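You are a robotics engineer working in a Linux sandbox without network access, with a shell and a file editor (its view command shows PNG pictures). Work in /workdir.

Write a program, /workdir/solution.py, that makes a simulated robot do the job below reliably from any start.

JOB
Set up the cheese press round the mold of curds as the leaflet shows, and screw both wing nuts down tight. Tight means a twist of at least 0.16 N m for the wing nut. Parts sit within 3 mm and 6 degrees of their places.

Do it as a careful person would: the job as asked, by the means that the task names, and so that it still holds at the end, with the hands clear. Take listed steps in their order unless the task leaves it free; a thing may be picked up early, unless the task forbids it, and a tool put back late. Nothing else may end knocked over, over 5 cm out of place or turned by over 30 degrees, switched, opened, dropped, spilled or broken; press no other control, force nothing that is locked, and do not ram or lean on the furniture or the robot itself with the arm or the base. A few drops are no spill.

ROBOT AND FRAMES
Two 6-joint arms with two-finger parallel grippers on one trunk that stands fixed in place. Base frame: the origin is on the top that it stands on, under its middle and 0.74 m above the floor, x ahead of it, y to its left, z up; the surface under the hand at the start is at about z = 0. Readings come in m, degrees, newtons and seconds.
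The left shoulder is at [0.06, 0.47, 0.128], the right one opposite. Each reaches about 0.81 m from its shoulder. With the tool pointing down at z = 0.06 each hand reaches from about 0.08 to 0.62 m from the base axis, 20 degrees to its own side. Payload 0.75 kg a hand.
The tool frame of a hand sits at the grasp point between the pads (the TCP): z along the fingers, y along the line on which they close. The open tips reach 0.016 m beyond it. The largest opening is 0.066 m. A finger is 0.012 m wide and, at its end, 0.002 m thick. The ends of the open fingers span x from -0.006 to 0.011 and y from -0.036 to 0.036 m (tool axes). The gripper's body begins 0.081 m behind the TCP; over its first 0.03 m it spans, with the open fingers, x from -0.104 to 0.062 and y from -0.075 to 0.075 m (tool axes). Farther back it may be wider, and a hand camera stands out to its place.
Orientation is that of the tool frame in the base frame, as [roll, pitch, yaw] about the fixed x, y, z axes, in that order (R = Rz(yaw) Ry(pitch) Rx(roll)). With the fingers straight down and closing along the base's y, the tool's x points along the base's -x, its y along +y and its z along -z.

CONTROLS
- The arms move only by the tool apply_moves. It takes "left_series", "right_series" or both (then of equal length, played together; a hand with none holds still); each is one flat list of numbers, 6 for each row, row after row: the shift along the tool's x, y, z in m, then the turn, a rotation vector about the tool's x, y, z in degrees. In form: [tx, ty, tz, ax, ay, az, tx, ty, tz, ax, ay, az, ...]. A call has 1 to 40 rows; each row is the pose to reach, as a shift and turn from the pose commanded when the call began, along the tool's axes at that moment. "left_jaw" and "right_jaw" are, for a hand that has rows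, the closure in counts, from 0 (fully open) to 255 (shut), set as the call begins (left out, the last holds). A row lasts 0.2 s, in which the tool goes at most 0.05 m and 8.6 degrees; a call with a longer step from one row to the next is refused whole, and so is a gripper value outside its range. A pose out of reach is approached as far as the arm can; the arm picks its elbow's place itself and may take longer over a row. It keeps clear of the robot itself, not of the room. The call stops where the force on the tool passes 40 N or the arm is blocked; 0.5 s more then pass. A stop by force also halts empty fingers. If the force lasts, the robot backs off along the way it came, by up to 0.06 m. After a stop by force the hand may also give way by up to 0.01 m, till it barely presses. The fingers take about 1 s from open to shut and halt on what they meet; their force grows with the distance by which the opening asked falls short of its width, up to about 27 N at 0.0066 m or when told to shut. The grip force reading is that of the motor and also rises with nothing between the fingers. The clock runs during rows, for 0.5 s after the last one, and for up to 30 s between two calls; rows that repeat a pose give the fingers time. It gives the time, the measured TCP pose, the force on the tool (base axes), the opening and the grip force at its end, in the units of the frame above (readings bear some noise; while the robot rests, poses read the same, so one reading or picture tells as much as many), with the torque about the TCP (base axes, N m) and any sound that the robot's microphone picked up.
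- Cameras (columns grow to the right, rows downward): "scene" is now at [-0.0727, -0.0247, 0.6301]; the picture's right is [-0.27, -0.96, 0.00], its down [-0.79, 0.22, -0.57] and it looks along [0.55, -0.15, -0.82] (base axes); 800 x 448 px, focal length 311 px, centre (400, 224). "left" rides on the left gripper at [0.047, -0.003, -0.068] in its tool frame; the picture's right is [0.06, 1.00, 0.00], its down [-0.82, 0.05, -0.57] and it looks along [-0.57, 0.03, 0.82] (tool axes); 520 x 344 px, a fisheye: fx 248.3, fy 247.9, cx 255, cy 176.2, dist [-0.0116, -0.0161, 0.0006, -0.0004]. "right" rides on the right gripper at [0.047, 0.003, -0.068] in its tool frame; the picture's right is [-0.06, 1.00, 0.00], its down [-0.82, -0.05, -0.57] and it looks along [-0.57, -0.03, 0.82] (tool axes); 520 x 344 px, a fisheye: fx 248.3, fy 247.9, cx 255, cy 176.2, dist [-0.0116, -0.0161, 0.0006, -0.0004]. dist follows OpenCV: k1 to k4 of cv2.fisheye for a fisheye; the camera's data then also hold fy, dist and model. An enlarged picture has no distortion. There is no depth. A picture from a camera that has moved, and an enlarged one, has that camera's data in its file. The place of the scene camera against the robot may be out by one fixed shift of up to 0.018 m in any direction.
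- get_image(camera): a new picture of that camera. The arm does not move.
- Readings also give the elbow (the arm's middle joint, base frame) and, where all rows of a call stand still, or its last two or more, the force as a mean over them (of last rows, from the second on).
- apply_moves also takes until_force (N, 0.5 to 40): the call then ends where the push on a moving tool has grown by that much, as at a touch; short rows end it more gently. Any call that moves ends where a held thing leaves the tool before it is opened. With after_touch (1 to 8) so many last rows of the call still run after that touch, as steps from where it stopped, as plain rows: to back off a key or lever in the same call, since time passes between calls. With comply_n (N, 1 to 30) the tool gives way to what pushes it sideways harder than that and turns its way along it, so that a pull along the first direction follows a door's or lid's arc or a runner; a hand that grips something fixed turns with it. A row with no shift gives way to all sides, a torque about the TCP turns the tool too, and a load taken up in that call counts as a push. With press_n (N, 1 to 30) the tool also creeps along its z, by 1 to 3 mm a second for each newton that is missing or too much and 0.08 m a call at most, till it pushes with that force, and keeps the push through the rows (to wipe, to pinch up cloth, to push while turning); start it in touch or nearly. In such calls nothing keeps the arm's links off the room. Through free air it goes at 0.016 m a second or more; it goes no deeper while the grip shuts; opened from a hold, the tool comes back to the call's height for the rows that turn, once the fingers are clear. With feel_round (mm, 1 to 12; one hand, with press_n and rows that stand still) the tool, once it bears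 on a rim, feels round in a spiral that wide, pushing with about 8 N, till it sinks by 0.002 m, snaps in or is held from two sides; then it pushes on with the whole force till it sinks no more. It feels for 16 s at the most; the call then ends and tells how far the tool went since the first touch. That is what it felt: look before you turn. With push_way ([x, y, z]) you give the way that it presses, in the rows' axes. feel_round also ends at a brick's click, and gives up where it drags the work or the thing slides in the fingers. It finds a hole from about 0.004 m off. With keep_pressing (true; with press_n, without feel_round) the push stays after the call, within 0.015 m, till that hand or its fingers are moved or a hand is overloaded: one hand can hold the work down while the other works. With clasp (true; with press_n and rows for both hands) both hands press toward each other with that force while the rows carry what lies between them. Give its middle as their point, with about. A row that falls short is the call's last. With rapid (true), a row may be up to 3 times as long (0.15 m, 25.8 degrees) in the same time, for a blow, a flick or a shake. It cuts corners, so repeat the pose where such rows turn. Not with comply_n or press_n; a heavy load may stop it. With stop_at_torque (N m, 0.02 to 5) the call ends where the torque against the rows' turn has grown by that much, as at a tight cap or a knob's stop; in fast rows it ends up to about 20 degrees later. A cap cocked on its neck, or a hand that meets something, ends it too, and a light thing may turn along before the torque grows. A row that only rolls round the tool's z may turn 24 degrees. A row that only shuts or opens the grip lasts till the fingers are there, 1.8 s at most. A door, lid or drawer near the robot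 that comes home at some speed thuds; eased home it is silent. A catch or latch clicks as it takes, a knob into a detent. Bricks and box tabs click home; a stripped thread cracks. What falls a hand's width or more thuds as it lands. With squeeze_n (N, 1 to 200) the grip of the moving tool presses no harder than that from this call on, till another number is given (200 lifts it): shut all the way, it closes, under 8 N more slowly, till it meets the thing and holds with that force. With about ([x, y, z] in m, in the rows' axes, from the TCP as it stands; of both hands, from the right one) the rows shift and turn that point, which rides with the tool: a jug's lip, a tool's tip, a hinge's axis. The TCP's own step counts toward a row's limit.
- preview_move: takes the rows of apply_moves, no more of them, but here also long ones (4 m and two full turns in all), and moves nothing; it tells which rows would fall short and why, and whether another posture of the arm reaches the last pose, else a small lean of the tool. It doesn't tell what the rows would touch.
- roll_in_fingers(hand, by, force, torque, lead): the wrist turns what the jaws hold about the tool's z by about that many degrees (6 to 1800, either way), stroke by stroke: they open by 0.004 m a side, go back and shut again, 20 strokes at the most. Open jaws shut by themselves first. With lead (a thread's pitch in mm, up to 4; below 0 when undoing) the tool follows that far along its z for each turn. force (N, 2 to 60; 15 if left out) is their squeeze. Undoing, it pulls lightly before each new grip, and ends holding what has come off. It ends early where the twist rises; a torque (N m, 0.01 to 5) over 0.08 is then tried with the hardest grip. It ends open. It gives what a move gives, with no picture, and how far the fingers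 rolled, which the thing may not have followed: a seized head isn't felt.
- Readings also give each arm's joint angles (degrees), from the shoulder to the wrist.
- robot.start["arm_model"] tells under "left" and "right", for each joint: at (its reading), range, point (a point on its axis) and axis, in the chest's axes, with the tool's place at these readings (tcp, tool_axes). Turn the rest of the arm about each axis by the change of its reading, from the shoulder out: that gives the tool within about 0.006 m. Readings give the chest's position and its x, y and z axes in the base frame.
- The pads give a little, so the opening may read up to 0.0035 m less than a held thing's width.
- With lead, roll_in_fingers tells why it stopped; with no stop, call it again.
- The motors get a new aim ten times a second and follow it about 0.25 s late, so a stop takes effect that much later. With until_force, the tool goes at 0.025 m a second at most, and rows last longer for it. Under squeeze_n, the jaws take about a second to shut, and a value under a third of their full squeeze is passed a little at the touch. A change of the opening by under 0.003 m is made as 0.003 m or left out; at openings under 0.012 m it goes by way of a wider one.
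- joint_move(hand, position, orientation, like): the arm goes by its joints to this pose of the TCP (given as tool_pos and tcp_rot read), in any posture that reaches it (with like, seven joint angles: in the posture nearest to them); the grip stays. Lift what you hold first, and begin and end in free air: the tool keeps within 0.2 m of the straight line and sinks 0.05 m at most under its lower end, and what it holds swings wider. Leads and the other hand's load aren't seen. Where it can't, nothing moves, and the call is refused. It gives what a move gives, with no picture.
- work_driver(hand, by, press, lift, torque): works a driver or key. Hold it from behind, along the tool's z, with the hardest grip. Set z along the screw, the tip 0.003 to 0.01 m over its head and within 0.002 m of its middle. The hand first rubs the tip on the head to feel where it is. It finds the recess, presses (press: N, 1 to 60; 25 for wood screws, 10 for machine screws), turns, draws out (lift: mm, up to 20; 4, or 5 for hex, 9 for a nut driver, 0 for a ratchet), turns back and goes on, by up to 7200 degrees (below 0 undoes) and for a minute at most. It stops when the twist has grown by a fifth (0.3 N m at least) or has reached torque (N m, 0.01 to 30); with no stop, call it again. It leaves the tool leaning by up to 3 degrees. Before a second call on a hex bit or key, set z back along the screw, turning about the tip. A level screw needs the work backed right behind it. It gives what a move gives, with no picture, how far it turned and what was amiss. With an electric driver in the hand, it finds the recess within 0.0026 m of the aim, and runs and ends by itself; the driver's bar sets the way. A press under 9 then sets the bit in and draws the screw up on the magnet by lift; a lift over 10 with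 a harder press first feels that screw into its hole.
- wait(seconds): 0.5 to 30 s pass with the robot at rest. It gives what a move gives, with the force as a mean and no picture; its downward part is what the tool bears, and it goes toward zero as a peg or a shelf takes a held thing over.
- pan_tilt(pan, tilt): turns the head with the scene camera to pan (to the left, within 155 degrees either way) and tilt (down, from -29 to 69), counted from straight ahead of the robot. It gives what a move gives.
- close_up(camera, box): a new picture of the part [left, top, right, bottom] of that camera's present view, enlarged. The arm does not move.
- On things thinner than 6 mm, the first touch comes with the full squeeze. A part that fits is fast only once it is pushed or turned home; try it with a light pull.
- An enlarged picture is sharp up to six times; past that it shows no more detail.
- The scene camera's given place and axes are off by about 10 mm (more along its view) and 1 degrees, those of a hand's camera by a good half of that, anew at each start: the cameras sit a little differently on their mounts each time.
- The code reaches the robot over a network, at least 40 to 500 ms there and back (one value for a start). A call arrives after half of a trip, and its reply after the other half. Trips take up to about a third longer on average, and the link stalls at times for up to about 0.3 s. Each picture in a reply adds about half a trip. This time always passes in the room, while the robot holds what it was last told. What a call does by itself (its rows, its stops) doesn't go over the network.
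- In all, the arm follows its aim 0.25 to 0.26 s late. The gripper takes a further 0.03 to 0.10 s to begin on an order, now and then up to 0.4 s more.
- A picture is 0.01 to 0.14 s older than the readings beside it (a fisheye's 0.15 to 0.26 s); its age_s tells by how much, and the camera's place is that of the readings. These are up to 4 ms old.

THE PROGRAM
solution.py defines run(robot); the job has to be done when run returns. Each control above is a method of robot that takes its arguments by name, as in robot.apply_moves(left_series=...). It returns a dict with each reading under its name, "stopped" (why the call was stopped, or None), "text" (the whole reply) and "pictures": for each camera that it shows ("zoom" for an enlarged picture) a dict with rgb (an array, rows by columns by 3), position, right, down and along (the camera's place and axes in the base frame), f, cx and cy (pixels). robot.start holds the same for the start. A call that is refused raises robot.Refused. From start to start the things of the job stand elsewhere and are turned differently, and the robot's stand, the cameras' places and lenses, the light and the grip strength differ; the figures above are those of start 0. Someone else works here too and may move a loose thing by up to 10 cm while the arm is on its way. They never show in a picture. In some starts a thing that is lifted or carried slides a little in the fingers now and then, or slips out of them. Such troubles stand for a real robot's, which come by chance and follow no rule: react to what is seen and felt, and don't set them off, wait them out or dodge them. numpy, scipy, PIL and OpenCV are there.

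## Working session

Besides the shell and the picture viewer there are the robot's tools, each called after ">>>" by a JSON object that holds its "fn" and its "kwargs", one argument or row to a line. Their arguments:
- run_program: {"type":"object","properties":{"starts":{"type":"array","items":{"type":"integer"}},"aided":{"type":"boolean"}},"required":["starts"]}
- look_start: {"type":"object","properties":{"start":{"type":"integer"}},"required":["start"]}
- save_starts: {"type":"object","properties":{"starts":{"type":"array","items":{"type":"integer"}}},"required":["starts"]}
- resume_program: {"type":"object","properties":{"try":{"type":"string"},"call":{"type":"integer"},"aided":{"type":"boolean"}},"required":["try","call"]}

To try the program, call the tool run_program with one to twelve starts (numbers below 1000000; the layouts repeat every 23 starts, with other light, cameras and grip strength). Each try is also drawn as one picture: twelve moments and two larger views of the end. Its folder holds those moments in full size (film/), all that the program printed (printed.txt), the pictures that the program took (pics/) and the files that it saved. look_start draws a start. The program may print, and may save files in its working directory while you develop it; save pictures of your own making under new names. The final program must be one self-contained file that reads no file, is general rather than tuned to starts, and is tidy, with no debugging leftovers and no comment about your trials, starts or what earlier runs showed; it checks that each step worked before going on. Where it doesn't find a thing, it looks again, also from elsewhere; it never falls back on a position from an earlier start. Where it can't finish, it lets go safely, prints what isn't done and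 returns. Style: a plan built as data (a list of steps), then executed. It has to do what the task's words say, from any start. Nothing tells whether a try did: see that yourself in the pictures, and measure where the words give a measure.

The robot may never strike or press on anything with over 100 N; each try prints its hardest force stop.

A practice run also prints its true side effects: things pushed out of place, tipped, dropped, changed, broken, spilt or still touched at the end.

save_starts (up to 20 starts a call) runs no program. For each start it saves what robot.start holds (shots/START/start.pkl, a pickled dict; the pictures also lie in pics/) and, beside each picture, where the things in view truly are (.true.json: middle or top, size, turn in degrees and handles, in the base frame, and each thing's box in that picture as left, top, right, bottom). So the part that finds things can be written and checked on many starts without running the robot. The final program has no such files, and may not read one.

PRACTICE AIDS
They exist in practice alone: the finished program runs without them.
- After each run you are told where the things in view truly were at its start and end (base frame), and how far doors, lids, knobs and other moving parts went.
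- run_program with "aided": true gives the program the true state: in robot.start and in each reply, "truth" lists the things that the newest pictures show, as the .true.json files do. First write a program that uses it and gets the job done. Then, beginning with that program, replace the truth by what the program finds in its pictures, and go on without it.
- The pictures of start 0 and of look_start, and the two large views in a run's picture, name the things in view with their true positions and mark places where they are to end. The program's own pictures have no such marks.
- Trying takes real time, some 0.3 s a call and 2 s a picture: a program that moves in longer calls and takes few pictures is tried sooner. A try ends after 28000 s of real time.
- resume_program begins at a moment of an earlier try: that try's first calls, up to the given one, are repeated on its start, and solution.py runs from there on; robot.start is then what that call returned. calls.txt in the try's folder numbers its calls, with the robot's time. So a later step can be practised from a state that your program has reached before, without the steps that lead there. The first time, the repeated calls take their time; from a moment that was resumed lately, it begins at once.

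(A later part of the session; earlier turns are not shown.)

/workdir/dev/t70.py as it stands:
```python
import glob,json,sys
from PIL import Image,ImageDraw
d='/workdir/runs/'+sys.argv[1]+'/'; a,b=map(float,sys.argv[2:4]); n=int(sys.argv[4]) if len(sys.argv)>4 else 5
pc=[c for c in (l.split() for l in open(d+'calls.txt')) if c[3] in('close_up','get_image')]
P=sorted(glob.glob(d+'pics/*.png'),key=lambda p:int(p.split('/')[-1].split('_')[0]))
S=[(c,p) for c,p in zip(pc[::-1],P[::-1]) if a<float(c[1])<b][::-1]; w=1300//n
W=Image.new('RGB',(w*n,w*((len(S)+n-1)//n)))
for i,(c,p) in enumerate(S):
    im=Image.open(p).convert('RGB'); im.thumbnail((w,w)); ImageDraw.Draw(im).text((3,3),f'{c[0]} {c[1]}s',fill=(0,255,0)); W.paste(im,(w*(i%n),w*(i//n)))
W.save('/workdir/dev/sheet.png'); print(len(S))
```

>>> {"fn": "run_program", "kwargs": {
  "starts": [506003,529008,552016,575010,598013,621017,644018,667000,690021,713005,736011,759020]
}}

```text
start 506003: the program ran to its end; ended at 2135 s after 931 calls; force stops 0; side effects: none; picture: runs/048_start506003/film.png
truly, at the start (base frame, m): drip pan middle [0.197, 0.323, 0.021], turned 103.0 degrees; cheese mold middle [0.487, 0.349, 0.053], turned 167.0 degrees; follower disc middle [0.34, -0.19, 0.026], turned -90.0 degrees; pusher block middle [0.326, -0.363, 0.035], turned 103.0 degrees; cross bar middle [0.474, -0.207, 0.02], turned 69.0 degrees; thrust collar middle [0.155, -0.31, 0.007], turned 103.0 degrees; thrust collar middle [0.168, -0.132, 0.01], turned -86.0 degrees; wing nut middle [0.138, -0.135, 0.009], turned 62.0 degrees; wing nut middle [0.175, -0.39, 0.009], turned 148.0 degrees; cheese press base middle [0.305, 0.05, 0.095], turned -90.0 degrees; blue peg board middle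 [0.355, -0.255, 0.009], turned -90.0 degrees; cheese press leaflet middle [0.645, 0.05, 0.133], turned -90.0 degrees; blue cutting board middle [0.345, 0.347, 0.005], turned -84.0 degrees
truly, at the end (base frame, m): drip pan middle [0.305, 0.05, 0.044], turned 110.0 degrees; cheese mold middle [0.305, 0.05, 0.079], turned 121.0 degrees; follower disc middle [0.304, 0.051, 0.105], turned -79.0 degrees; pusher block middle [0.304, 0.051, 0.124], turned 146.0 degrees; cross bar middle [0.305, 0.05, 0.159], turned 90.0 degrees; thrust collar middle [0.305, -0.05, 0.176], turned 109.0 degrees; thrust collar middle [0.304, 0.15, 0.176], turned -31.0 degrees; wing nut middle [0.305, -0.05, 0.195], turned -19.0 degrees; wing nut middle [0.305, 0.15, 0.195], turned 51.0 degrees; blue cutting board middle [0.345, 0.347, 0.005], turned -84.0 degrees; blue peg board middle [0.355, -0.255, 0.009], turned -90.0 degrees
Setback with drip pan: the left arm was stopped: stopped in row 4 (left hand): the held thing left the tool; the commanded pose is now the measured one
Setback with left wing nut: the fingers missed the part
Setback with left wing nut: the right hand is held back
The right wing nut bore a twist of 0.49 N m.
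The left wing nut bore a twist of 0.44 N m.
The press is set up and tight.

start 529008: the program ran to its end; ended at 1944 s after 990 calls; force stops 1, the hardest at 40 N; side effects: none; picture: runs/048_start529008/film.png
truly, at the start (base frame, m): drip pan middle [0.194, 0.172, 0.021], turned -87.0 degrees; cheese mold middle [0.441, 0.299, 0.053], turned -83.0 degrees; follower disc middle [0.363, -0.33, 0.026], turned -19.0 degrees; pusher block middle [0.393, -0.43, 0.035], turned 25.0 degrees; cross bar middle [0.455, -0.373, 0.02], turned -93.0 degrees; thrust collar middle [0.143, -0.319, 0.007], turned -121.0 degrees; thrust collar middle [0.208, -0.441, 0.017], turned 124.0 degrees; wing nut middle [0.217, -0.324, 0.019], turned 137.0 degrees; wing nut middle [0.172, -0.381, 0.009], turned 143.0 degrees; blue peg board middle [0.355, -0.369, 0.009], turned -93.0 degrees; blue cutting board middle [0.32, 0.237, 0.005], turned -89.0 degrees; cheese press base middle [0.305, -0.05, 0.095], turned -90.0 degrees
truly, at the end (base frame, m): drip pan middle [0.305, -0.05, 0.044], turned -82.0 degrees; cheese mold middle [0.304, -0.05, 0.079], turned -133.0 degrees; follower disc middle [0.305, -0.049, 0.105], turned 18.0 degrees; pusher block middle [0.305, -0.049, 0.124], turned 57.0 degrees; cross bar middle [0.305, -0.05, 0.159], turned -90.0 degrees; thrust collar middle [0.306, -0.149, 0.176], turned -132.0 degrees; thrust collar middle [0.304, 0.05, 0.176], turned -80.0 degrees; wing nut middle [0.305, -0.15, 0.195], turned 49.0 degrees; wing nut middle [0.305, 0.05, 0.195], turned -80.0 degrees; blue peg board middle [0.355, -0.369, 0.009], turned -93.0 degrees
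Setback with left collar: the part sits too crookedly in the fingers
Setback with left wing nut: the fingers missed the part
Setback with left wing nut: the left arm was stopped: stopped in row 2 (left hand): the force on the tool passed its limit at 40 N (the readings are from after the stop); the commanded pose is now the measured one
The right wing nut bore a twist of 0.54 N m.
The left wing nut bore a twist of 0.54 N m.
The press is set up and tight.

start 552016: the program ran to its end; ended at 1725 s after 757 calls; force stops 0; side effects: none; picture: runs/048_start552016/film.png
truly, at the start (base frame, m): drip pan middle [0.222, 0.315, 0.021], turned -141.0 degrees; cheese mold middle [0.458, 0.291, 0.053], turned 171.0 degrees; follower disc middle [0.34, -0.29, 0.026], turned -90.0 degrees; pusher block middle [0.556, -0.398, 0.021], turned -81.0 degrees; cross bar middle [0.349, -0.497, 0.02], turned -94.0 degrees; thrust collar middle [0.191, -0.296, 0.017], turned -67.0 degrees; thrust collar middle [0.153, -0.254, 0.007], turned -61.0 degrees; wing nut middle [0.25, -0.434, 0.019], turned -78.0 degrees; wing nut middle [0.167, -0.383, 0.009], turned 117.0 degrees; blue cutting board middle [0.347, 0.276, 0.005], turned -82.0 degrees; blue peg board middle [0.355, -0.355, 0.009], turned -90.0 degrees; cheese press base middle [0.305, -0.05, 0.095], turned -90.0 degrees
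truly, at the end (base frame, m): drip pan middle [0.306, -0.049, 0.044], turned 173.0 degrees; cheese mold middle [0.305, -0.05, 0.079], turned 128.0 degrees; follower disc middle [0.305, -0.05, 0.105], turned -59.0 degrees; pusher block middle [0.306, -0.049, 0.124], turned -98.0 degrees; cross bar middle [0.305, -0.05, 0.159], turned -90.0 degrees; thrust collar middle [0.305, 0.051, 0.176], turned -117.0 degrees; thrust collar middle [0.306, -0.15, 0.176], turned -70.0 degrees; wing nut middle [0.305, 0.05, 0.195], turned 18.0 degrees; wing nut middle [0.305, -0.15, 0.195], turned -33.0 degrees; blue peg board middle [0.355, -0.355, 0.009], turned -90.0 degrees; blue cutting board middle [0.347, 0.276, 0.005], turned -82.0 degrees
The right wing nut bore a twist of 0.41 N m.
The left wing nut bore a twist of 0.46 N m.
The press is set up and tight.

start 575010: the program ran to its end; ended at 1592 s after 798 calls; force stops 1, the hardest at 40 N; side effects: none; picture: runs/048_start575010/film.png
truly, at the start (base frame, m): drip pan middle [0.19, 0.308, 0.021], turned 154.0 degrees; cheese mold middle [0.363, 0.296, 0.053], turned -109.0 degrees; follower disc middle [0.427, -0.255, 0.026], turned -171.0 degrees; pusher block middle [0.396, -0.435, 0.035], turned -23.0 degrees; cross bar middle [0.461, -0.369, 0.02], turned 0.0 degrees; thrust collar middle [0.242, -0.35, 0.017], turned 15.0 degrees; thrust collar middle [0.146, -0.203, 0.007], turned 47.0 degrees; wing nut middle [0.174, -0.313, 0.009], turned 92.0 degrees; wing nut middle [0.174, -0.385, 0.009], turned -137.0 degrees; blue peg board middle [0.354, -0.322, 0.009], turned -88.0 degrees; blue cutting board middle [0.354, 0.329, 0.005], turned -90.0 degrees
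truly, at the end (base frame, m): drip pan middle [0.305, 0.002, 0.044], turned 116.0 degrees; cheese mold middle [0.304, 0.001, 0.079], turned -149.0 degrees; follower disc middle [0.304, 0.0, 0.105], turned -134.0 degrees; pusher block middle [0.304, 0.0, 0.124], turned 7.0 degrees; cross bar middle [0.305, 0.0, 0.159], turned 90.0 degrees; thrust collar middle [0.304, -0.099, 0.176], turned 32.0 degrees; thrust collar middle [0.305, 0.1, 0.176], turned 111.0 degrees; wing nut middle [0.305, 0.1, 0.195], turned 108.0 degrees; wing nut middle [0.305, -0.1, 0.195], turned 157.0 degrees; blue cutting board middle [0.354, 0.329, 0.005], turned -90.0 degrees; blue peg board middle [0.354, -0.322, 0.009], turned -88.0 degrees
Setback with left wing nut: the part has been moved
Setback with left wing nut: the left arm was stopped: stopped in row 2 (left hand): the force on the tool passed its limit at 40 N (the readings are from after the stop); the commanded pose is now the measured one
The right wing nut bore a twist of 0.47 N m.
The left wing nut bore a twist of 0.40 N m.
The press is set up and tight.

start 598013: the program ran to its end; ended at 1815 s after 830 calls; force stops 0; side effects: none; picture: runs/048_start598013/film.png
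truly, at the start (base frame, m): drip pan middle [0.243, 0.184, 0.021], turned -101.0 degrees; cheese mold middle [0.452, 0.307, 0.053], turned 84.0 degrees; follower disc middle [0.34, -0.29, 0.026], turned -90.0 degrees; pusher block middle [0.367, -0.378, 0.035], turned -139.0 degrees; cross bar middle [0.506, -0.293, 0.02], turned 94.0 degrees; thrust collar middle [0.284, -0.437, 0.017], turned 57.0 degrees; thrust collar middle [0.16, -0.243, 0.007], turned 60.0 degrees; wing nut middle [0.177, -0.322, 0.009], turned 89.0 degrees; wing nut middle [0.231, -0.412, 0.019], turned 81.0 degrees; blue cutting board middle [0.31, 0.254, 0.005], turned -89.0 degrees; blue peg board middle [0.355, -0.355, 0.009], turned -90.0 degrees; cheese press base middle [0.305, -0.05, 0.095], turned -90.0 degrees
truly, at the end (base frame, m): drip pan middle [0.305, -0.05, 0.044], turned -100.0 degrees; cheese mold middle [0.306, -0.049, 0.079], turned 35.0 degrees; follower disc middle [0.305, -0.05, 0.105], turned -51.0 degrees; pusher block middle [0.306, -0.049, 0.124], turned -111.0 degrees; cross bar middle [0.304, -0.05, 0.159], turned 90.0 degrees; thrust collar middle [0.305, -0.15, 0.176], turned 99.0 degrees; thrust collar middle [0.305, 0.05, 0.176], turned 20.0 degrees; wing nut middle [0.305, 0.05, 0.195], turned -140.0 degrees; wing nut middle [0.305, -0.15, 0.195], turned 150.0 degrees; blue peg board middle [0.355, -0.355, 0.009], turned -90.0 degrees; blue cutting board middle [0.31, 0.254, 0.005], turned -89.0 degrees
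Setback with left wing nut: the right hand is held back
The right wing nut bore a twist of 0.43 N m.
The left wing nut bore a twist of 0.49 N m.
The press is set up and tight.

start 621017: the program ran to its end; ended at 1751 s after 915 calls; force stops 0; side effects: none; picture: runs/048_start621017/film.png
truly, at the start (base frame, m): drip pan middle [0.249, 0.386, 0.021], turned 129.0 degrees; cheese mold middle [0.446, 0.31, 0.053], turned -13.0 degrees; follower disc middle [0.333, -0.285, 0.026], turned -53.0 degrees; pusher block middle [0.363, -0.438, 0.021], turned -167.0 degrees; cross bar middle [0.45, -0.214, 0.02], turned -86.0 degrees; thrust collar middle [0.148, -0.381, 0.007], turned 95.0 degrees; thrust collar middle [0.181, -0.296, 0.012], turned -96.0 degrees; wing nut middle [0.232, -0.188, 0.019], turned 10.0 degrees; wing nut middle [0.157, -0.157, 0.009], turned -142.0 degrees; cheese press base middle [0.305, 0.05, 0.095], turned -90.0 degrees; blue peg board middle [0.355, -0.255, 0.009], turned -90.0 degrees; cheese press leaflet middle [0.638, 0.083, 0.133], turned -91.0 degrees; blue cutting board middle [0.346, 0.385, 0.005], turned -88.0 degrees
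truly, at the end (base frame, m): drip pan middle [0.305, 0.049, 0.044], turned 139.0 degrees; cheese mold middle [0.305, 0.05, 0.079], turned -50.0 degrees; follower disc middle [0.305, 0.05, 0.105], turned 20.0 degrees; pusher block middle [0.305, 0.05, 0.124], turned -113.0 degrees; cross bar middle [0.305, 0.05, 0.159], turned -90.0 degrees; thrust collar middle [0.305, -0.05, 0.176], turned -162.0 degrees; thrust collar middle [0.305, 0.15, 0.176], turned -124.0 degrees; wing nut middle [0.305, 0.15, 0.195], turned 49.0 degrees; wing nut middle [0.305, -0.05, 0.195], turned 169.0 degrees; blue cutting board middle [0.346, 0.385, 0.005], turned -88.0 degrees; blue peg board middle [0.355, -0.255, 0.009], turned -90.0 degrees
The right wing nut bore a twist of 0.42 N m.
The left wing nut bore a twist of 0.42 N m.
The press is set up and tight.

start 644018: the program ran to its end; ended at 1404 s after 644 calls; force stops 0; side effects: none; picture: runs/048_start644018/film.png
truly, at the start (base frame, m): drip pan middle [0.184, 0.299, 0.021], turned -59.0 degrees; cheese mold middle [0.456, 0.395, 0.053], turned 65.0 degrees; follower disc middle [0.343, -0.216, 0.026], turned -105.0 degrees; pusher block middle [0.355, -0.338, 0.035], turned -119.0 degrees; cross bar middle [0.433, -0.235, 0.02], turned -91.0 degrees; thrust collar middle [0.255, -0.241, 0.017], turned -73.0 degrees; thrust collar middle [0.217, -0.32, 0.017], turned 165.0 degrees; wing nut middle [0.156, -0.302, 0.009], turned 116.0 degrees; wing nut middle [0.215, -0.393, 0.011], turned 180.0 degrees; blue cutting board middle [0.345, 0.353, 0.005], turned -88.0 degrees; blue peg board middle [0.333, -0.234, 0.009], turned -91.0 degrees
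truly, at the end (base frame, m): drip pan middle [0.305, 0.05, 0.044], turned -29.0 degrees; cheese mold middle [0.306, 0.05, 0.079], turned 19.0 degrees; follower disc middle [0.305, 0.051, 0.105], turned -53.0 degrees; pusher block middle [0.305, 0.051, 0.124], turned -80.0 degrees; cross bar middle [0.305, 0.049, 0.159], turned -90.0 degrees; thrust collar middle [0.305, -0.05, 0.176], turned -60.0 degrees; thrust collar middle [0.305, 0.15, 0.176], turned -126.0 degrees; wing nut middle [0.305, 0.15, 0.195], turned 66.0 degrees; wing nut middle [0.305, -0.05, 0.195], turned 60.0 degrees; blue cutting board middle [0.345, 0.353, 0.005], turned -88.0 degrees; blue peg board middle [0.333, -0.234, 0.009], turned -91.0 degrees
The right wing nut bore a twist of 0.54 N m.
The left wing nut bore a twist of 0.52 N m.
The press is set up and tight.

start 667000: the program ran to its end; ended at 1665 s after 845 calls; force stops 0; side effects: none; picture: runs/048_start667000/film.png
truly, at the start (base frame, m): drip pan middle [0.174, 0.251, 0.02], turned -39.0 degrees; cheese mold middle [0.464, 0.299, 0.053], turned -140.0 degrees; follower disc middle [0.444, -0.352, 0.026], turned -7.0 degrees; pusher block middle [0.336, -0.333, 0.035], turned 160.0 degrees; cross bar middle [0.433, -0.45, 0.02], turned -177.0 degrees; thrust collar middle [0.19, -0.469, 0.011], turned 99.0 degrees; thrust collar middle [0.292, -0.275, 0.017], turned -153.0 degrees; wing nut middle [0.168, -0.239, 0.009], turned -91.0 degrees; wing nut middle [0.19, -0.34, 0.009], turned 61.0 degrees; blue cutting board middle [0.349, 0.299, 0.005], turned -87.0 degrees; blue peg board middle [0.363, -0.337, 0.009], turned -88.0 degrees; cheese press base middle [0.305, -0.05, 0.095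], turned -90.0 degrees
truly, at the end (base frame, m): drip pan middle [0.306, -0.05, 0.044], turned -37.0 degrees; cheese mold middle [0.305, -0.05, 0.079], turned -177.0 degrees; follower disc middle [0.305, -0.049, 0.105], turned 28.0 degrees; pusher block middle [0.305, -0.049, 0.124], turned -157.0 degrees; cross bar middle [0.305, -0.05, 0.159], turned -90.0 degrees; thrust collar middle [0.305, 0.05, 0.176], turned -167.0 degrees; thrust collar middle [0.305, -0.15, 0.176], turned -139.0 degrees; wing nut middle [0.305, 0.05, 0.195], turned -141.0 degrees; wing nut middle [0.305, -0.15, 0.195], turned -29.0 degrees; blue peg board middle [0.363, -0.337, 0.009], turned -88.0 degrees; blue cutting board middle [0.349, 0.299, 0.005], turned -87.0 degrees
The right wing nut bore a twist of 0.55 N m.
The left wing nut bore a twist of 0.52 N m.
The press is set up and tight.

start 690021: the program ran to its end; ended at 3327 s after 1166 calls; force stops 0; side effects: none; picture: runs/048_start690021/film.png
truly, at the start (base frame, m): drip pan middle [0.19, 0.244, 0.021], turned 180.0 degrees; cheese mold middle [0.445, 0.308, 0.053], turned 133.0 degrees; follower disc middle [0.376, -0.323, 0.026], turned 12.0 degrees; pusher block middle [0.395, -0.487, 0.035], turned 144.0 degrees; cross bar middle [0.466, -0.359, 0.02], turned -90.0 degrees; thrust collar middle [0.191, -0.494, 0.01], turned 85.0 degrees; thrust collar middle [0.272, -0.21, 0.012], turned -116.0 degrees; wing nut middle [0.191, -0.219, 0.009], turned 167.0 degrees; wing nut middle [0.281, -0.459, 0.019], turned 83.0 degrees; cheese press base middle [0.305, -0.05, 0.095], turned -90.0 degrees; blue peg board middle [0.366, -0.359, 0.009], turned -90.0 degrees; blue cutting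 board middle [0.343, 0.254, 0.005], turned -92.0 degrees; cheese press leaflet middle [0.645, -0.05, 0.133], turned -90.0 degrees
truly, at the end (base frame, m): drip pan middle [0.305, -0.05, 0.044], turned 174.0 degrees; cheese mold middle [0.305, -0.049, 0.079], turned 89.0 degrees; follower disc middle [0.305, -0.05, 0.105], turned 53.0 degrees; pusher block middle [0.305, -0.049, 0.124], turned -121.0 degrees; cross bar middle [0.304, -0.05, 0.159], turned -90.0 degrees; thrust collar middle [0.191, -0.494, 0.01], turned 85.0 degrees; thrust collar middle [0.304, -0.15, 0.176], turned -94.0 degrees; wing nut middle [0.191, -0.219, 0.009], turned 167.0 degrees; wing nut middle [0.281, -0.462, 0.019], turned 83.0 degrees; blue peg board middle [0.366, -0.359, 0.009], turned -90.0 degrees; blue cutting board middle [0.343, 0.254, 0.005], turned -92.0 degrees
Setback with left collar: the collar is not found
Setback with left collar: the collar is not found
Setback with left collar: the collar is not found
Setback with left collar: the collar is not found
Setback with left collar: the collar is not found
Setback with left collar: the part has been moved
Setback with left collar: the collar is not found
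Setback with left collar: the part has been moved
Setback with left collar: the collar is not found
Setback with left collar: the collar is not found
Setback with left collar: the collar is not found
Setback with left collar: the collar is not found
Not done: left collar, right wing nut, left wing nut, running the left wing nut down, tightening the right wing nut, tightening the left wing nut

start 713005: the program ran to its end; ended at 1458 s after 719 calls; force stops 0; side effects: none; picture: runs/048_start713005/film.png
truly, at the start (base frame, m): drip pan middle [0.222, 0.24, 0.021], turned -84.0 degrees; cheese mold middle [0.426, 0.333, 0.053], turned -64.0 degrees; follower disc middle [0.339, -0.317, 0.026], turned 84.0 degrees; pusher block middle [0.342, -0.541, 0.021], turned -7.0 degrees; cross bar middle [0.461, -0.447, 0.02], turned 101.0 degrees; thrust collar middle [0.188, -0.32, 0.017], turned 99.0 degrees; thrust collar middle [0.187, -0.378, 0.017], turned 39.0 degrees; wing nut middle [0.279, -0.452, 0.019], turned -88.0 degrees; wing nut middle [0.233, -0.295, 0.019], turned 60.0 degrees; blue peg board middle [0.348, -0.358, 0.009], turned -94.0 degrees; blue cutting board middle [0.326, 0.291, 0.005], turned -95.0 degrees
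truly, at the end (base frame, m): drip pan middle [0.305, -0.049, 0.044], turned -90.0 degrees; cheese mold middle [0.305, -0.05, 0.079], turned -115.0 degrees; follower disc middle [0.305, -0.05, 0.105], turned 105.0 degrees; pusher block middle [0.306, -0.049, 0.124], turned 87.0 degrees; cross bar middle [0.304, -0.05, 0.159], turned 90.0 degrees; thrust collar middle [0.305, -0.15, 0.176], turned 96.0 degrees; thrust collar middle [0.305, 0.049, 0.176], turned -86.0 degrees; wing nut middle [0.305, 0.05, 0.195], turned 41.0 degrees; wing nut middle [0.305, -0.15, 0.195], turned 55.0 degrees; blue peg board middle [0.348, -0.358, 0.009], turned -94.0 degrees; blue cutting board middle [0.326, 0.291, 0.005], turned -95.0 degrees
The right wing nut bore a twist of 0.47 N m.
The left wing nut bore a twist of 0.41 N m.
The press is set up and tight.

start 736011: the program ran to its end; ended at 1644 s after 714 calls; force stops 0; side effects: none; picture: runs/048_start736011/film.png
truly, at the start (base frame, m): drip pan middle [0.227, 0.39, 0.021], turned -124.0 degrees; cheese mold middle [0.402, 0.334, 0.053], turned -84.0 degrees; follower disc middle [0.34, -0.24, 0.026], turned -90.0 degrees; pusher block middle [0.366, -0.418, 0.035], turned 78.0 degrees; cross bar middle [0.48, -0.269, 0.02], turned 108.0 degrees; thrust collar middle [0.209, -0.171, 0.017], turned -170.0 degrees; thrust collar middle [0.229, -0.381, 0.017], turned 79.0 degrees; wing nut middle [0.177, -0.301, 0.011], turned 70.0 degrees; wing nut middle [0.15, -0.236, 0.009], turned -15.0 degrees; blue cutting board middle [0.347, 0.349, 0.005], turned -84.0 degrees; blue peg board middle [0.355, -0.305, 0.009], turned -90.0 degrees
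truly, at the end (base frame, m): drip pan middle [0.305, 0.0, 0.044], turned 161.0 degrees; cheese mold middle [0.305, 0.0, 0.079], turned -162.0 degrees; follower disc middle [0.305, 0.0, 0.105], turned -49.0 degrees; pusher block middle [0.305, 0.0, 0.124], turned 133.0 degrees; cross bar middle [0.305, -0.001, 0.159], turned 90.0 degrees; thrust collar middle [0.305, 0.1, 0.176], turned -142.0 degrees; thrust collar middle [0.305, -0.1, 0.176], turned 105.0 degrees; wing nut middle [0.305, 0.1, 0.195], turned 41.0 degrees; wing nut middle [0.305, -0.1, 0.195], turned -19.0 degrees; blue cutting board middle [0.347, 0.349, 0.005], turned -84.0 degrees; blue peg board middle [0.355, -0.305, 0.009], turned -90.0 degrees
Setback with follower: the part has been moved
The right wing nut bore a twist of 0.46 N m.
The left wing nut bore a twist of 0.44 N m.
The press is set up and tight.

start 759020: the program ran to its end; ended at 1645 s after 780 calls; force stops 0; side effects: none; picture: runs/048_start759020/film.png
truly, at the start (base frame, m): drip pan middle [0.204, 0.339, 0.021], turned 81.0 degrees; cheese mold middle [0.5, 0.381, 0.053], turned 71.0 degrees; follower disc middle [0.317, -0.194, 0.026], turned -148.0 degrees; pusher block middle [0.359, -0.352, 0.035], turned 121.0 degrees; cross bar middle [0.47, -0.225, 0.02], turned 85.0 degrees; thrust collar middle [0.22, -0.126, 0.017], turned -111.0 degrees; thrust collar middle [0.154, -0.259, 0.007], turned 2.0 degrees; wing nut middle [0.177, -0.382, 0.009], turned -89.0 degrees; wing nut middle [0.219, -0.26, 0.019], turned -110.0 degrees; cheese press base middle [0.305, 0.05, 0.095], turned -90.0 degrees; blue peg board middle [0.352, -0.253, 0.009], turned -88.0 degrees; cheese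 press leaflet middle [0.64, 0.044, 0.133], turned -91.0 degrees; blue cutting board middle [0.339, 0.343, 0.005], turned -86.0 degrees
truly, at the end (base frame, m): drip pan middle [0.305, 0.05, 0.044], turned 109.0 degrees; cheese mold middle [0.305, 0.05, 0.079], turned 28.0 degrees; follower disc middle [0.305, 0.051, 0.105], turned -112.0 degrees; pusher block middle [0.305, 0.05, 0.124], turned -171.0 degrees; cross bar middle [0.305, 0.05, 0.159], turned 90.0 degrees; thrust collar middle [0.305, 0.15, 0.176], turned -80.0 degrees; thrust collar middle [0.306, -0.05, 0.176], turned -6.0 degrees; wing nut middle [0.305, 0.15, 0.195], turned 50.0 degrees; wing nut middle [0.305, -0.05, 0.195], turned 157.0 degrees; blue cutting board middle [0.339, 0.343, 0.005], turned -86.0 degrees; blue peg board middle [0.352, -0.253, 0.009], turned -88.0 degrees
The right wing nut bore a twist of 0.42 N m.
The left wing nut bore a twist of 0.42 N m.
The press is set up and tight.
```

```bash
cd /workdir/dev && cmp ../solution.py /tmp/solution_final2.py && python3 t70.py 048_start690021 640 1150 8; grep -c . ../runs/048_start690021/calls.txt
```

```text
66
1166
```

View /workdir/dev/sheet.png

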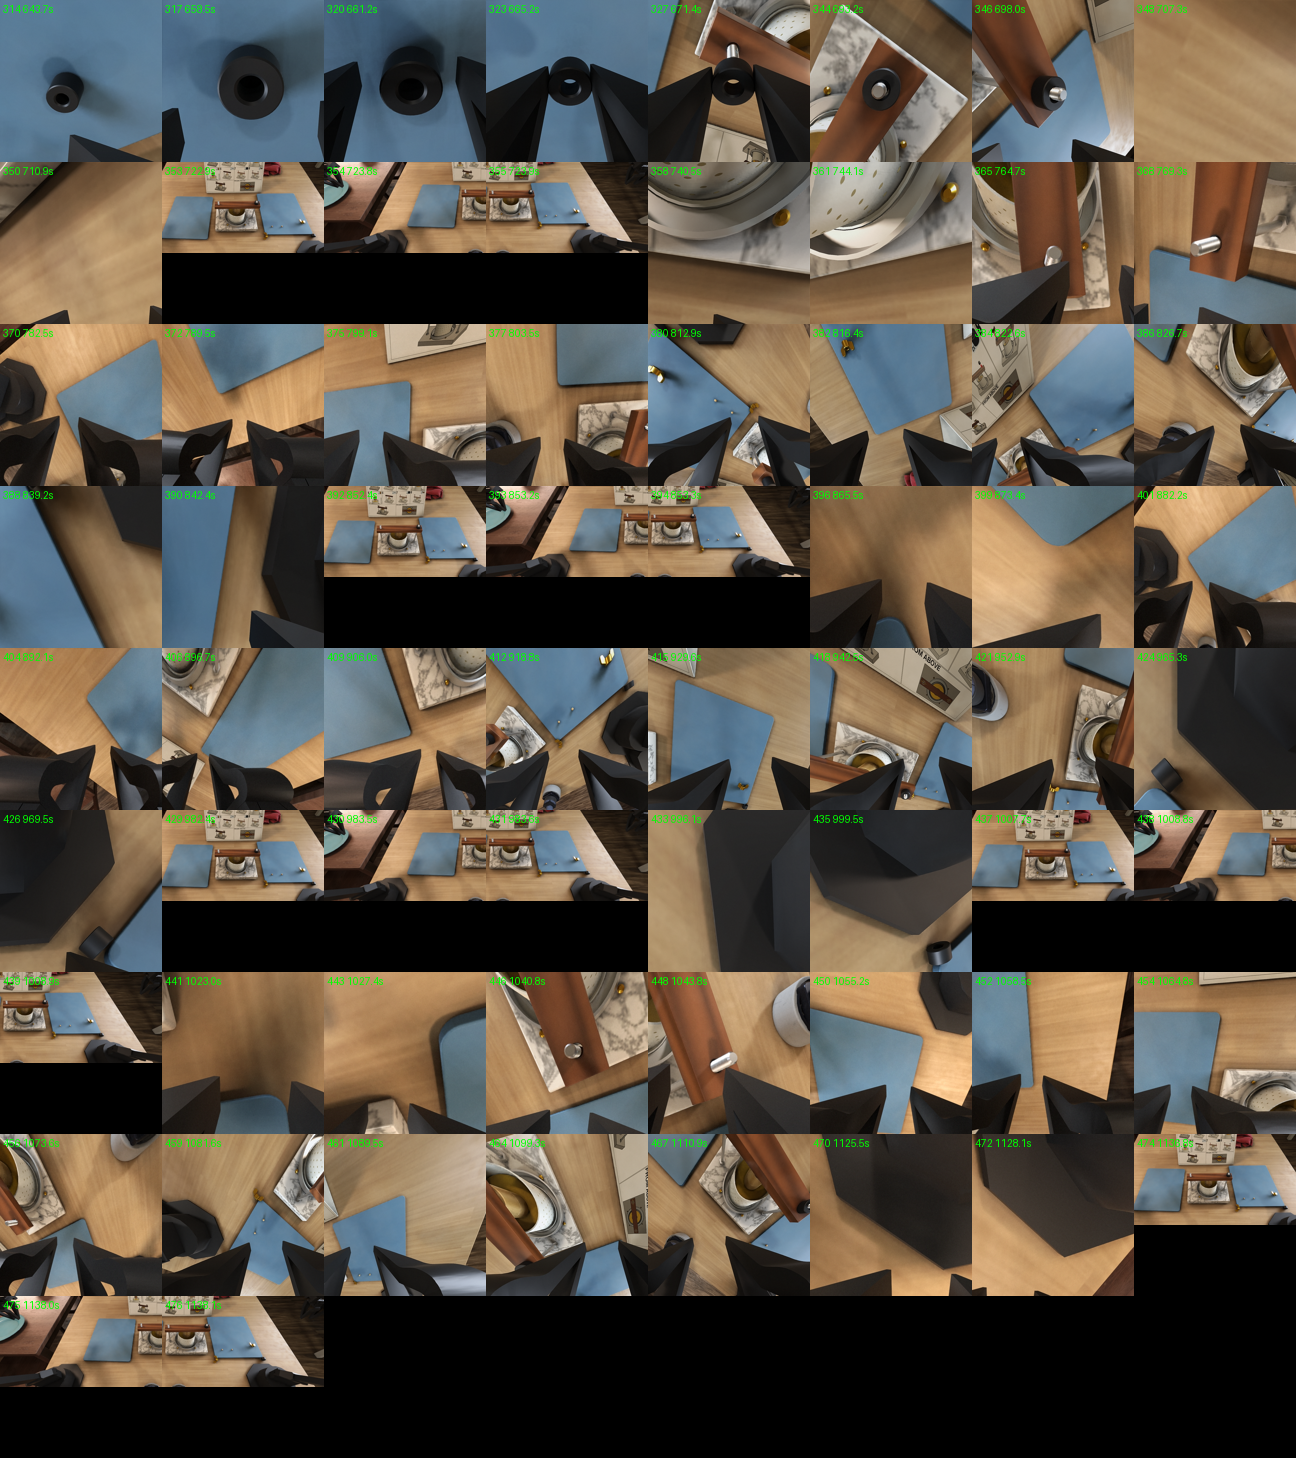

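```bash
cd /workdir; cmp solution.py /tmp/solution_final2.py && echo same; wc -l solution.py; ls runs | tail -15
```

```text
same
1951 solution.py
045_start483021
046_start483021
047_start483021
048_start506003
048_start529008
048_start552016
048_start575010
048_start598013
048_start621017
048_start644018
048_start667000
048_start690021
048_start713005
048_start736011
048_start759020
```

```bash
cd /workdir; cat src/h_bench.py
```

```text
# ---------------------------------------------------------------- the bench

class Bench:
    """The robot and what it knows of the table."""

    def __init__(self, robot):
        self.robot = robot
        self.arms = [Arm(robot, 'left'), Arm(robot, 'right')]
        self.chance = np.random.default_rng(0)
        self.overview = self.press = self.leaflet = None
        self.boards, self.mounted = [], {}
        self.loose = {name: [] for name in KINDS}
        self.mistaken, self.failed_grips = [], []

    def things(self, *ignored):
        """The press, the boards and the parts."""
        bodies = [PRESS.at(self.press), *self.boards, *self.mounted.values(), *sum(self.loose.values(), [])]
        return [body for body in bodies if body not in ignored]

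    def obstacles(self, *ignored):
        room = [TABLE if self.boards else TABLE.at(shift(z=0.08)), STAND]
        return room if self.press is None else room + [self.leaflet, *self.things(*ignored)]

    def forget(self, body):
        self.loose = {name: [other for other in bodies if other is not body] for name, bodies in self.loose.items()}

    def reject(self, body):
        """Drops a find that has led nowhere, so that others get their turn."""
        self.forget(body)
        self.mistaken.append(body)

    def level(self, point):
        """The height of the table, a board or the slab under a point."""
        probe = np.array([[*point[:2], BOARD_TOP / 2]])
        if PRESS.at(self.press).distance(probe)[0] < 0:
            return SLAB[2]
        return BOARD_TOP * any(board.distance(probe)[0] < 0 for board in self.boards)

    def travel(self, arm, goal, margin=0.015, allowed=None):
        """Takes an arm to joint angles by a free way; by a narrower one if there is none with the margin."""
        balls, obstacles = hand_balls(arm.gap, arm.load), self.obstacles()
        ways = (route(arm, goal, balls, obstacles, *demands, allowed)
                for demands in ((margin, 2 * MM), (0.7 * margin, 0.4 * MM), (7 * MM, 0.2 * MM)))
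        way = next(filter(None, ways), None)
        if not way:
            raise Setback(f'the {arm.side} arm finds no free way')
        for corner in way:
            stopped = follow(arm, corner)
            if stopped:
                raise Setback(f'the {arm.side} arm was stopped: {stopped}')

    def park(self, but=None):
        """Takes the arms out of the way."""
        for arm in self.arms:
            home = shift(0.27, 0.56 * arm.outward, 0.3) @ turn('y', np.pi)
            if arm is not but and np.linalg.norm(arm.T[:3, 3] - home[:3, 3]) > 0.03:
                self.travel(arm, arm.solve(home), 0.025)

    def look(self, points, screens=()):
        """An enlarged picture from the scene camera of the part of its view that holds the points."""
        whole = self.overview
        box = framed(whole.project(points).reshape(-1, 2), np.zeros(2), whole.size, [130, 73])
        return View(self.robot.close_up(camera='scene', box=box)['pictures']['zoom'], whole.T, whole.white, screens)

    # ------------------------------------------------------------ the press

    def find_press(self):
        """Finds the press and the leaflet, sets the scene camera right and returns the pattern of the slab."""
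        self.robot.pan_tilt(pan=0, tilt=55)
        picture = self.robot.get_image(camera='scene')['pictures']['scene']
        self.overview = View(picture, camera_pose(picture))
        rough = find_slab(self.overview)
        view = self.look(surroundings(PRESS.at(rough), 0.02))
        starts = [rough] + [nudged(rough, step * UNITS) for step in self.chance.normal(0, [4, 4, 6, 1, 1, 1], (40, 6))]
        fits = [fitted(PRESS.at(T), [view], [30, 30, 15, 1.5, 1.5, 5], (12, 8, 5, 3, 2, 1, 1), (), T) for T in starts]
        supports = np.array([edge_support(fit, [view]) for fit in fits])
        press = fits[np.argmax(supports > supports.max() - 0.02)]
        if supports.max() < 0.5:
            raise Setback('the press is not seen')
        self.press = shift(*press.T[:2, 3]) @ turn('z', heading(press.T))
        view.T = self.overview.T = self.press @ inverse(press.T) @ view.T
        self.leaflet = find_leaflet(self.overview, self.press)
        top = slab_top(view, self.press)
        self.overview.white = np.median(top, (0, 1))
        return top.mean(-1)

    def calibrate(self):
        """Finds the errors of both arms and their cameras from pictures of the press."""
        for arm in self.arms:
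            rise_by(arm, 0.28 - arm.T[2, 3], 20 * MM)
        self.park()
        marble = self.find_press()
        for arm in self.arms:
            sights, whites = [], []
            for q in telling_poses(arm, self.press, self.obstacles(), 10):
                self.travel(arm, q, 0.03)
                view = arm.look(carry(self.press, corners((-0.1, 0.1), (-0.14, 0.14), [SLAB[2]])))
                try:
                    view.T, weights = camera_by_press(view, self.press, marble)
                except Setback:
                    continue
                sights.append((arm.q, view.T, weights))
                whites.append(np.median(slab_top(view, self.press), (0, 1)))
                unexplained = adjust_arm(arm, self.press, sights)
            self.park()
            if len(sights) < 6 or unexplained > 3:
                raise Setback(f'the {arm.side} arm could not be calibrated')
            arm.white = np.median(whites, 0)

    def follow_press(self):
        """Finds the press anew and, if it has been shifted, takes along what is mounted on it."""
        view = self.look(surroundings(PRESS.at(self.press), 0.1))

        def refitted(T):
            moved = [body.at(T @ inverse(self.press) @ body.T) for body in self.mounted.values()]
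            press = fitted(PRESS.at(T), [view], [8, 8, 0.01, 0.01, 0.01, 3], (6, 4, 2, 1, 1), moved, T)
            return edge_support(press, [view], moved), press.T

        T = max(map(refitted, (self.press, find_slab(view))), key=lambda pair: pair[0])[1]
        if np.abs(carry(T, np.diag(SLAB / 2)) - carry(self.press, np.diag(SLAB / 2))).max() > 1.5 * MM:
            self.mounted = {name: body.at(T @ inverse(self.press) @ body.T) for name, body in self.mounted.items()}
            self.press = T

    # ------------------------------------------------------------ the loose parts

    def find_boards(self, views):
        boards, yaws = [], list(turn('z', np.arange(-44, 45, 2) * DEG))
        for side, view in zip((1, -1), views):
            found = search(BOARD, yaws, view, np.array([0.34, 0.3 * side, BOARD_TOP / 2]), 0.15, 'blue')
            board = fitted(max(found, key=lambda pair: pair[0])[1], [view], [5, 5, 0.01, 0.01, 0.01, 2], (5, 3, 2, 1))
            boards += [board] + [PEGS.at(board.T)] * (side < 0)
        self.boards = boards

    def doubt(self, body):
        """How much less likely a find is because a closer look has already failed there."""
        return 0.2 * sum(other.solids is body.solids and np.linalg.norm(other.centre - body.centre) < 0.02
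                         for other in self.mistaken)

    def dropped(self, body, view):
        """A body slid along its line of sight till it rests on what is under it."""
        height = body.centre[2] - body.skin(0.01)[:, 2].min()
        for level in (SLAB[2], BOARD_TOP, 0.0):
            centre = view.on_level(view.project(body.centre), level + height)
            if self.level(centre) == level:
                break
        return body.at(shift(*centre - body.centre) @ body.T)

    def scan(self, kind, views):
        """The places where pictures may be showing a kind of part, likeliest first."""
        taken = [STAND, self.leaflet, *self.things(*self.boards)]
        found, steps = [], np.arange(-0.056, 0.057, 4 * MM)
        for view, x, y in itertools.product(views, np.arange(0.11, 0.7, 0.11), np.arange(-0.605, 0.61, 0.11)):
            middle = np.array([x, y, BOARD_TOP / 2 + kind.shape.middle[2]])
            places = middle + np.array(corners(steps, steps, [0]))
            tint = tinted(view.from_above(shift(*middle), steps, steps), view.white, kind.tint)
            places = places[(blurred(tint, 1).ravel() > 0.45) & view.shows(places, 10) & view.shows(middle)]
            if len(places) and not hidden(places, view.eye, [*taken[3:], *view.screens], 2 * MM).all():
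                matches = search(kind.shape, kind.usual, view, middle, 0.06, kind.tint)
                found += [(merit, self.dropped(body, view), view) for merit, body in matches if merit > 0.35]
        for merit, body, view in sorted(found, key=lambda find: self.doubt(find[1]) - find[0]):
            if (min(other.distance(body.centre[None])[0] for other in taken) > 0.9 * body.half.min()
                    and not hidden(body.centre[None], view.eye, view.screens, 2 * MM)[0]):
                taken.append(fitted(body, [view], [3, 3, 0.5, 3, 3, 5], (3, 2, 1)))
                yield taken[-1]

    def find_loose(self, names, views):
        """Finds the parts of some kinds that are not mounted, but for those that were left on top of the press."""
        for name in names:
            self.loose[name] = [body for body in self.loose[name] if body.T[2, 3] > SLAB[2] + 0.02]
        for name in names:
            kind = KINDS[name]
            missing = kind.count - sum(body.solids is kind.shape.solids for body in self.things())
            self.loose[name] += itertools.islice(self.scan(kind, views), max(missing, 0))

    def survey(self):
        """Finds the press, the boards and the loose parts with the scene camera."""
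        self.park()
        self.follow_press()
        views = [self.look(np.array(corners((0.05, 0.72), (0, 0.65 * side), (0, 0.05)))) for side in (1, -1)]
        self.find_boards(views)
        self.find_loose(KINDS, views)

    def sweep(self, name):
        """Looks for a kind of part with the hands' cameras."""
        views = []
        for arm in self.arms:
            self.park(but=arm)
            for x, y in ((0.23, 0.3), (0.45, 0.42), (0.43, 0.13), (0.2, 0.07)):
                aim = np.array([x, y * arm.outward, BOARD_TOP])
                q = viewpoints(arm, aim, 0.3, self.obstacles(), 0.04, self.chance)
                if len(q):
                    self.travel(arm, q[unit((arm.forward(q) @ arm.mount)[:, :3, 3] - aim)[:, 2].argmax()], 0.03)
                    views.append(arm.look(aim + corners((-0.17, 0.17), (-0.17, 0.17), [0])))
        self.find_loose([name], views)

    def views_of(self, arm, body):
        """Two pictures of a body from the hand's camera, taken from different sides."""
        size, others = np.linalg.norm(body.half), self.things(body)
        q = viewpoints(arm, body.centre, 0.15 + size, self.obstacles(), 0.025, self.chance)[:150]
        if len(q) < 5:
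            return []
        eyes = (arm.forward(q) @ arm.mount)[:, :3, 3]
        points = body.skin(size / 2)
        points = points[np.linspace(0, len(points) - 1, 16).astype(int)]
        screened = hidden(np.tile(points, (len(q), 1)), np.repeat(eyes, len(points), 0), others, -MM)
        rays = unit(eyes - body.centre)
        merit = rays[:, 2] - 2 * screened.reshape(len(q), -1).mean(1)
        views = []
        for _ in range(2):
            best = (merit - 0.15 * np.linalg.norm((q - arm.q) * JOINT_COST, axis=1)).argmax()
            self.travel(arm, q[best], 0.02)
            views.append(arm.look(surroundings(body, 0.02)))
            merit += 2 * np.minimum(np.linalg.norm(rays - rays[best], axis=1), 0.75)
        return views

    def inspect(self, guess):
        """A part as measured with the camera of the nearer hand, or None if it is not there."""
        arm = min(self.arms, key=lambda arm: np.linalg.norm((arm.shoulder[:3, 3] + arm.T[:3, 3] / 4
                                                             - 1.25 * guess.centre)[:2]))
        self.park(but=arm)
        views = self.views_of(arm, guess)
        support, body = recognised(kind_of(guess), views, guess, self.things(guess)) if views else (0, None)
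        return upright(body) if support > 0.55 else None

    def locate(self, name, goal):
        """Measures the first loose part of a kind. If it is not there, looks again, from elsewhere and at its goal."""
        def sweep():
            self.sweep(name)

        def at_goal():
            self.loose[name].insert(0, KINDS[name].shape.at(goal))

        for look_again in (self.survey, at_goal, sweep, self.survey, sweep, None):
            if self.loose[name]:
                guess = self.loose[name][0]
                body = self.inspect(guess)
                if body:
                    self.loose[name][0] = body
                    return body
                self.reject(guess)
            if look_again:
                look_again()
        raise Setback(f'the {name} is not found')
```

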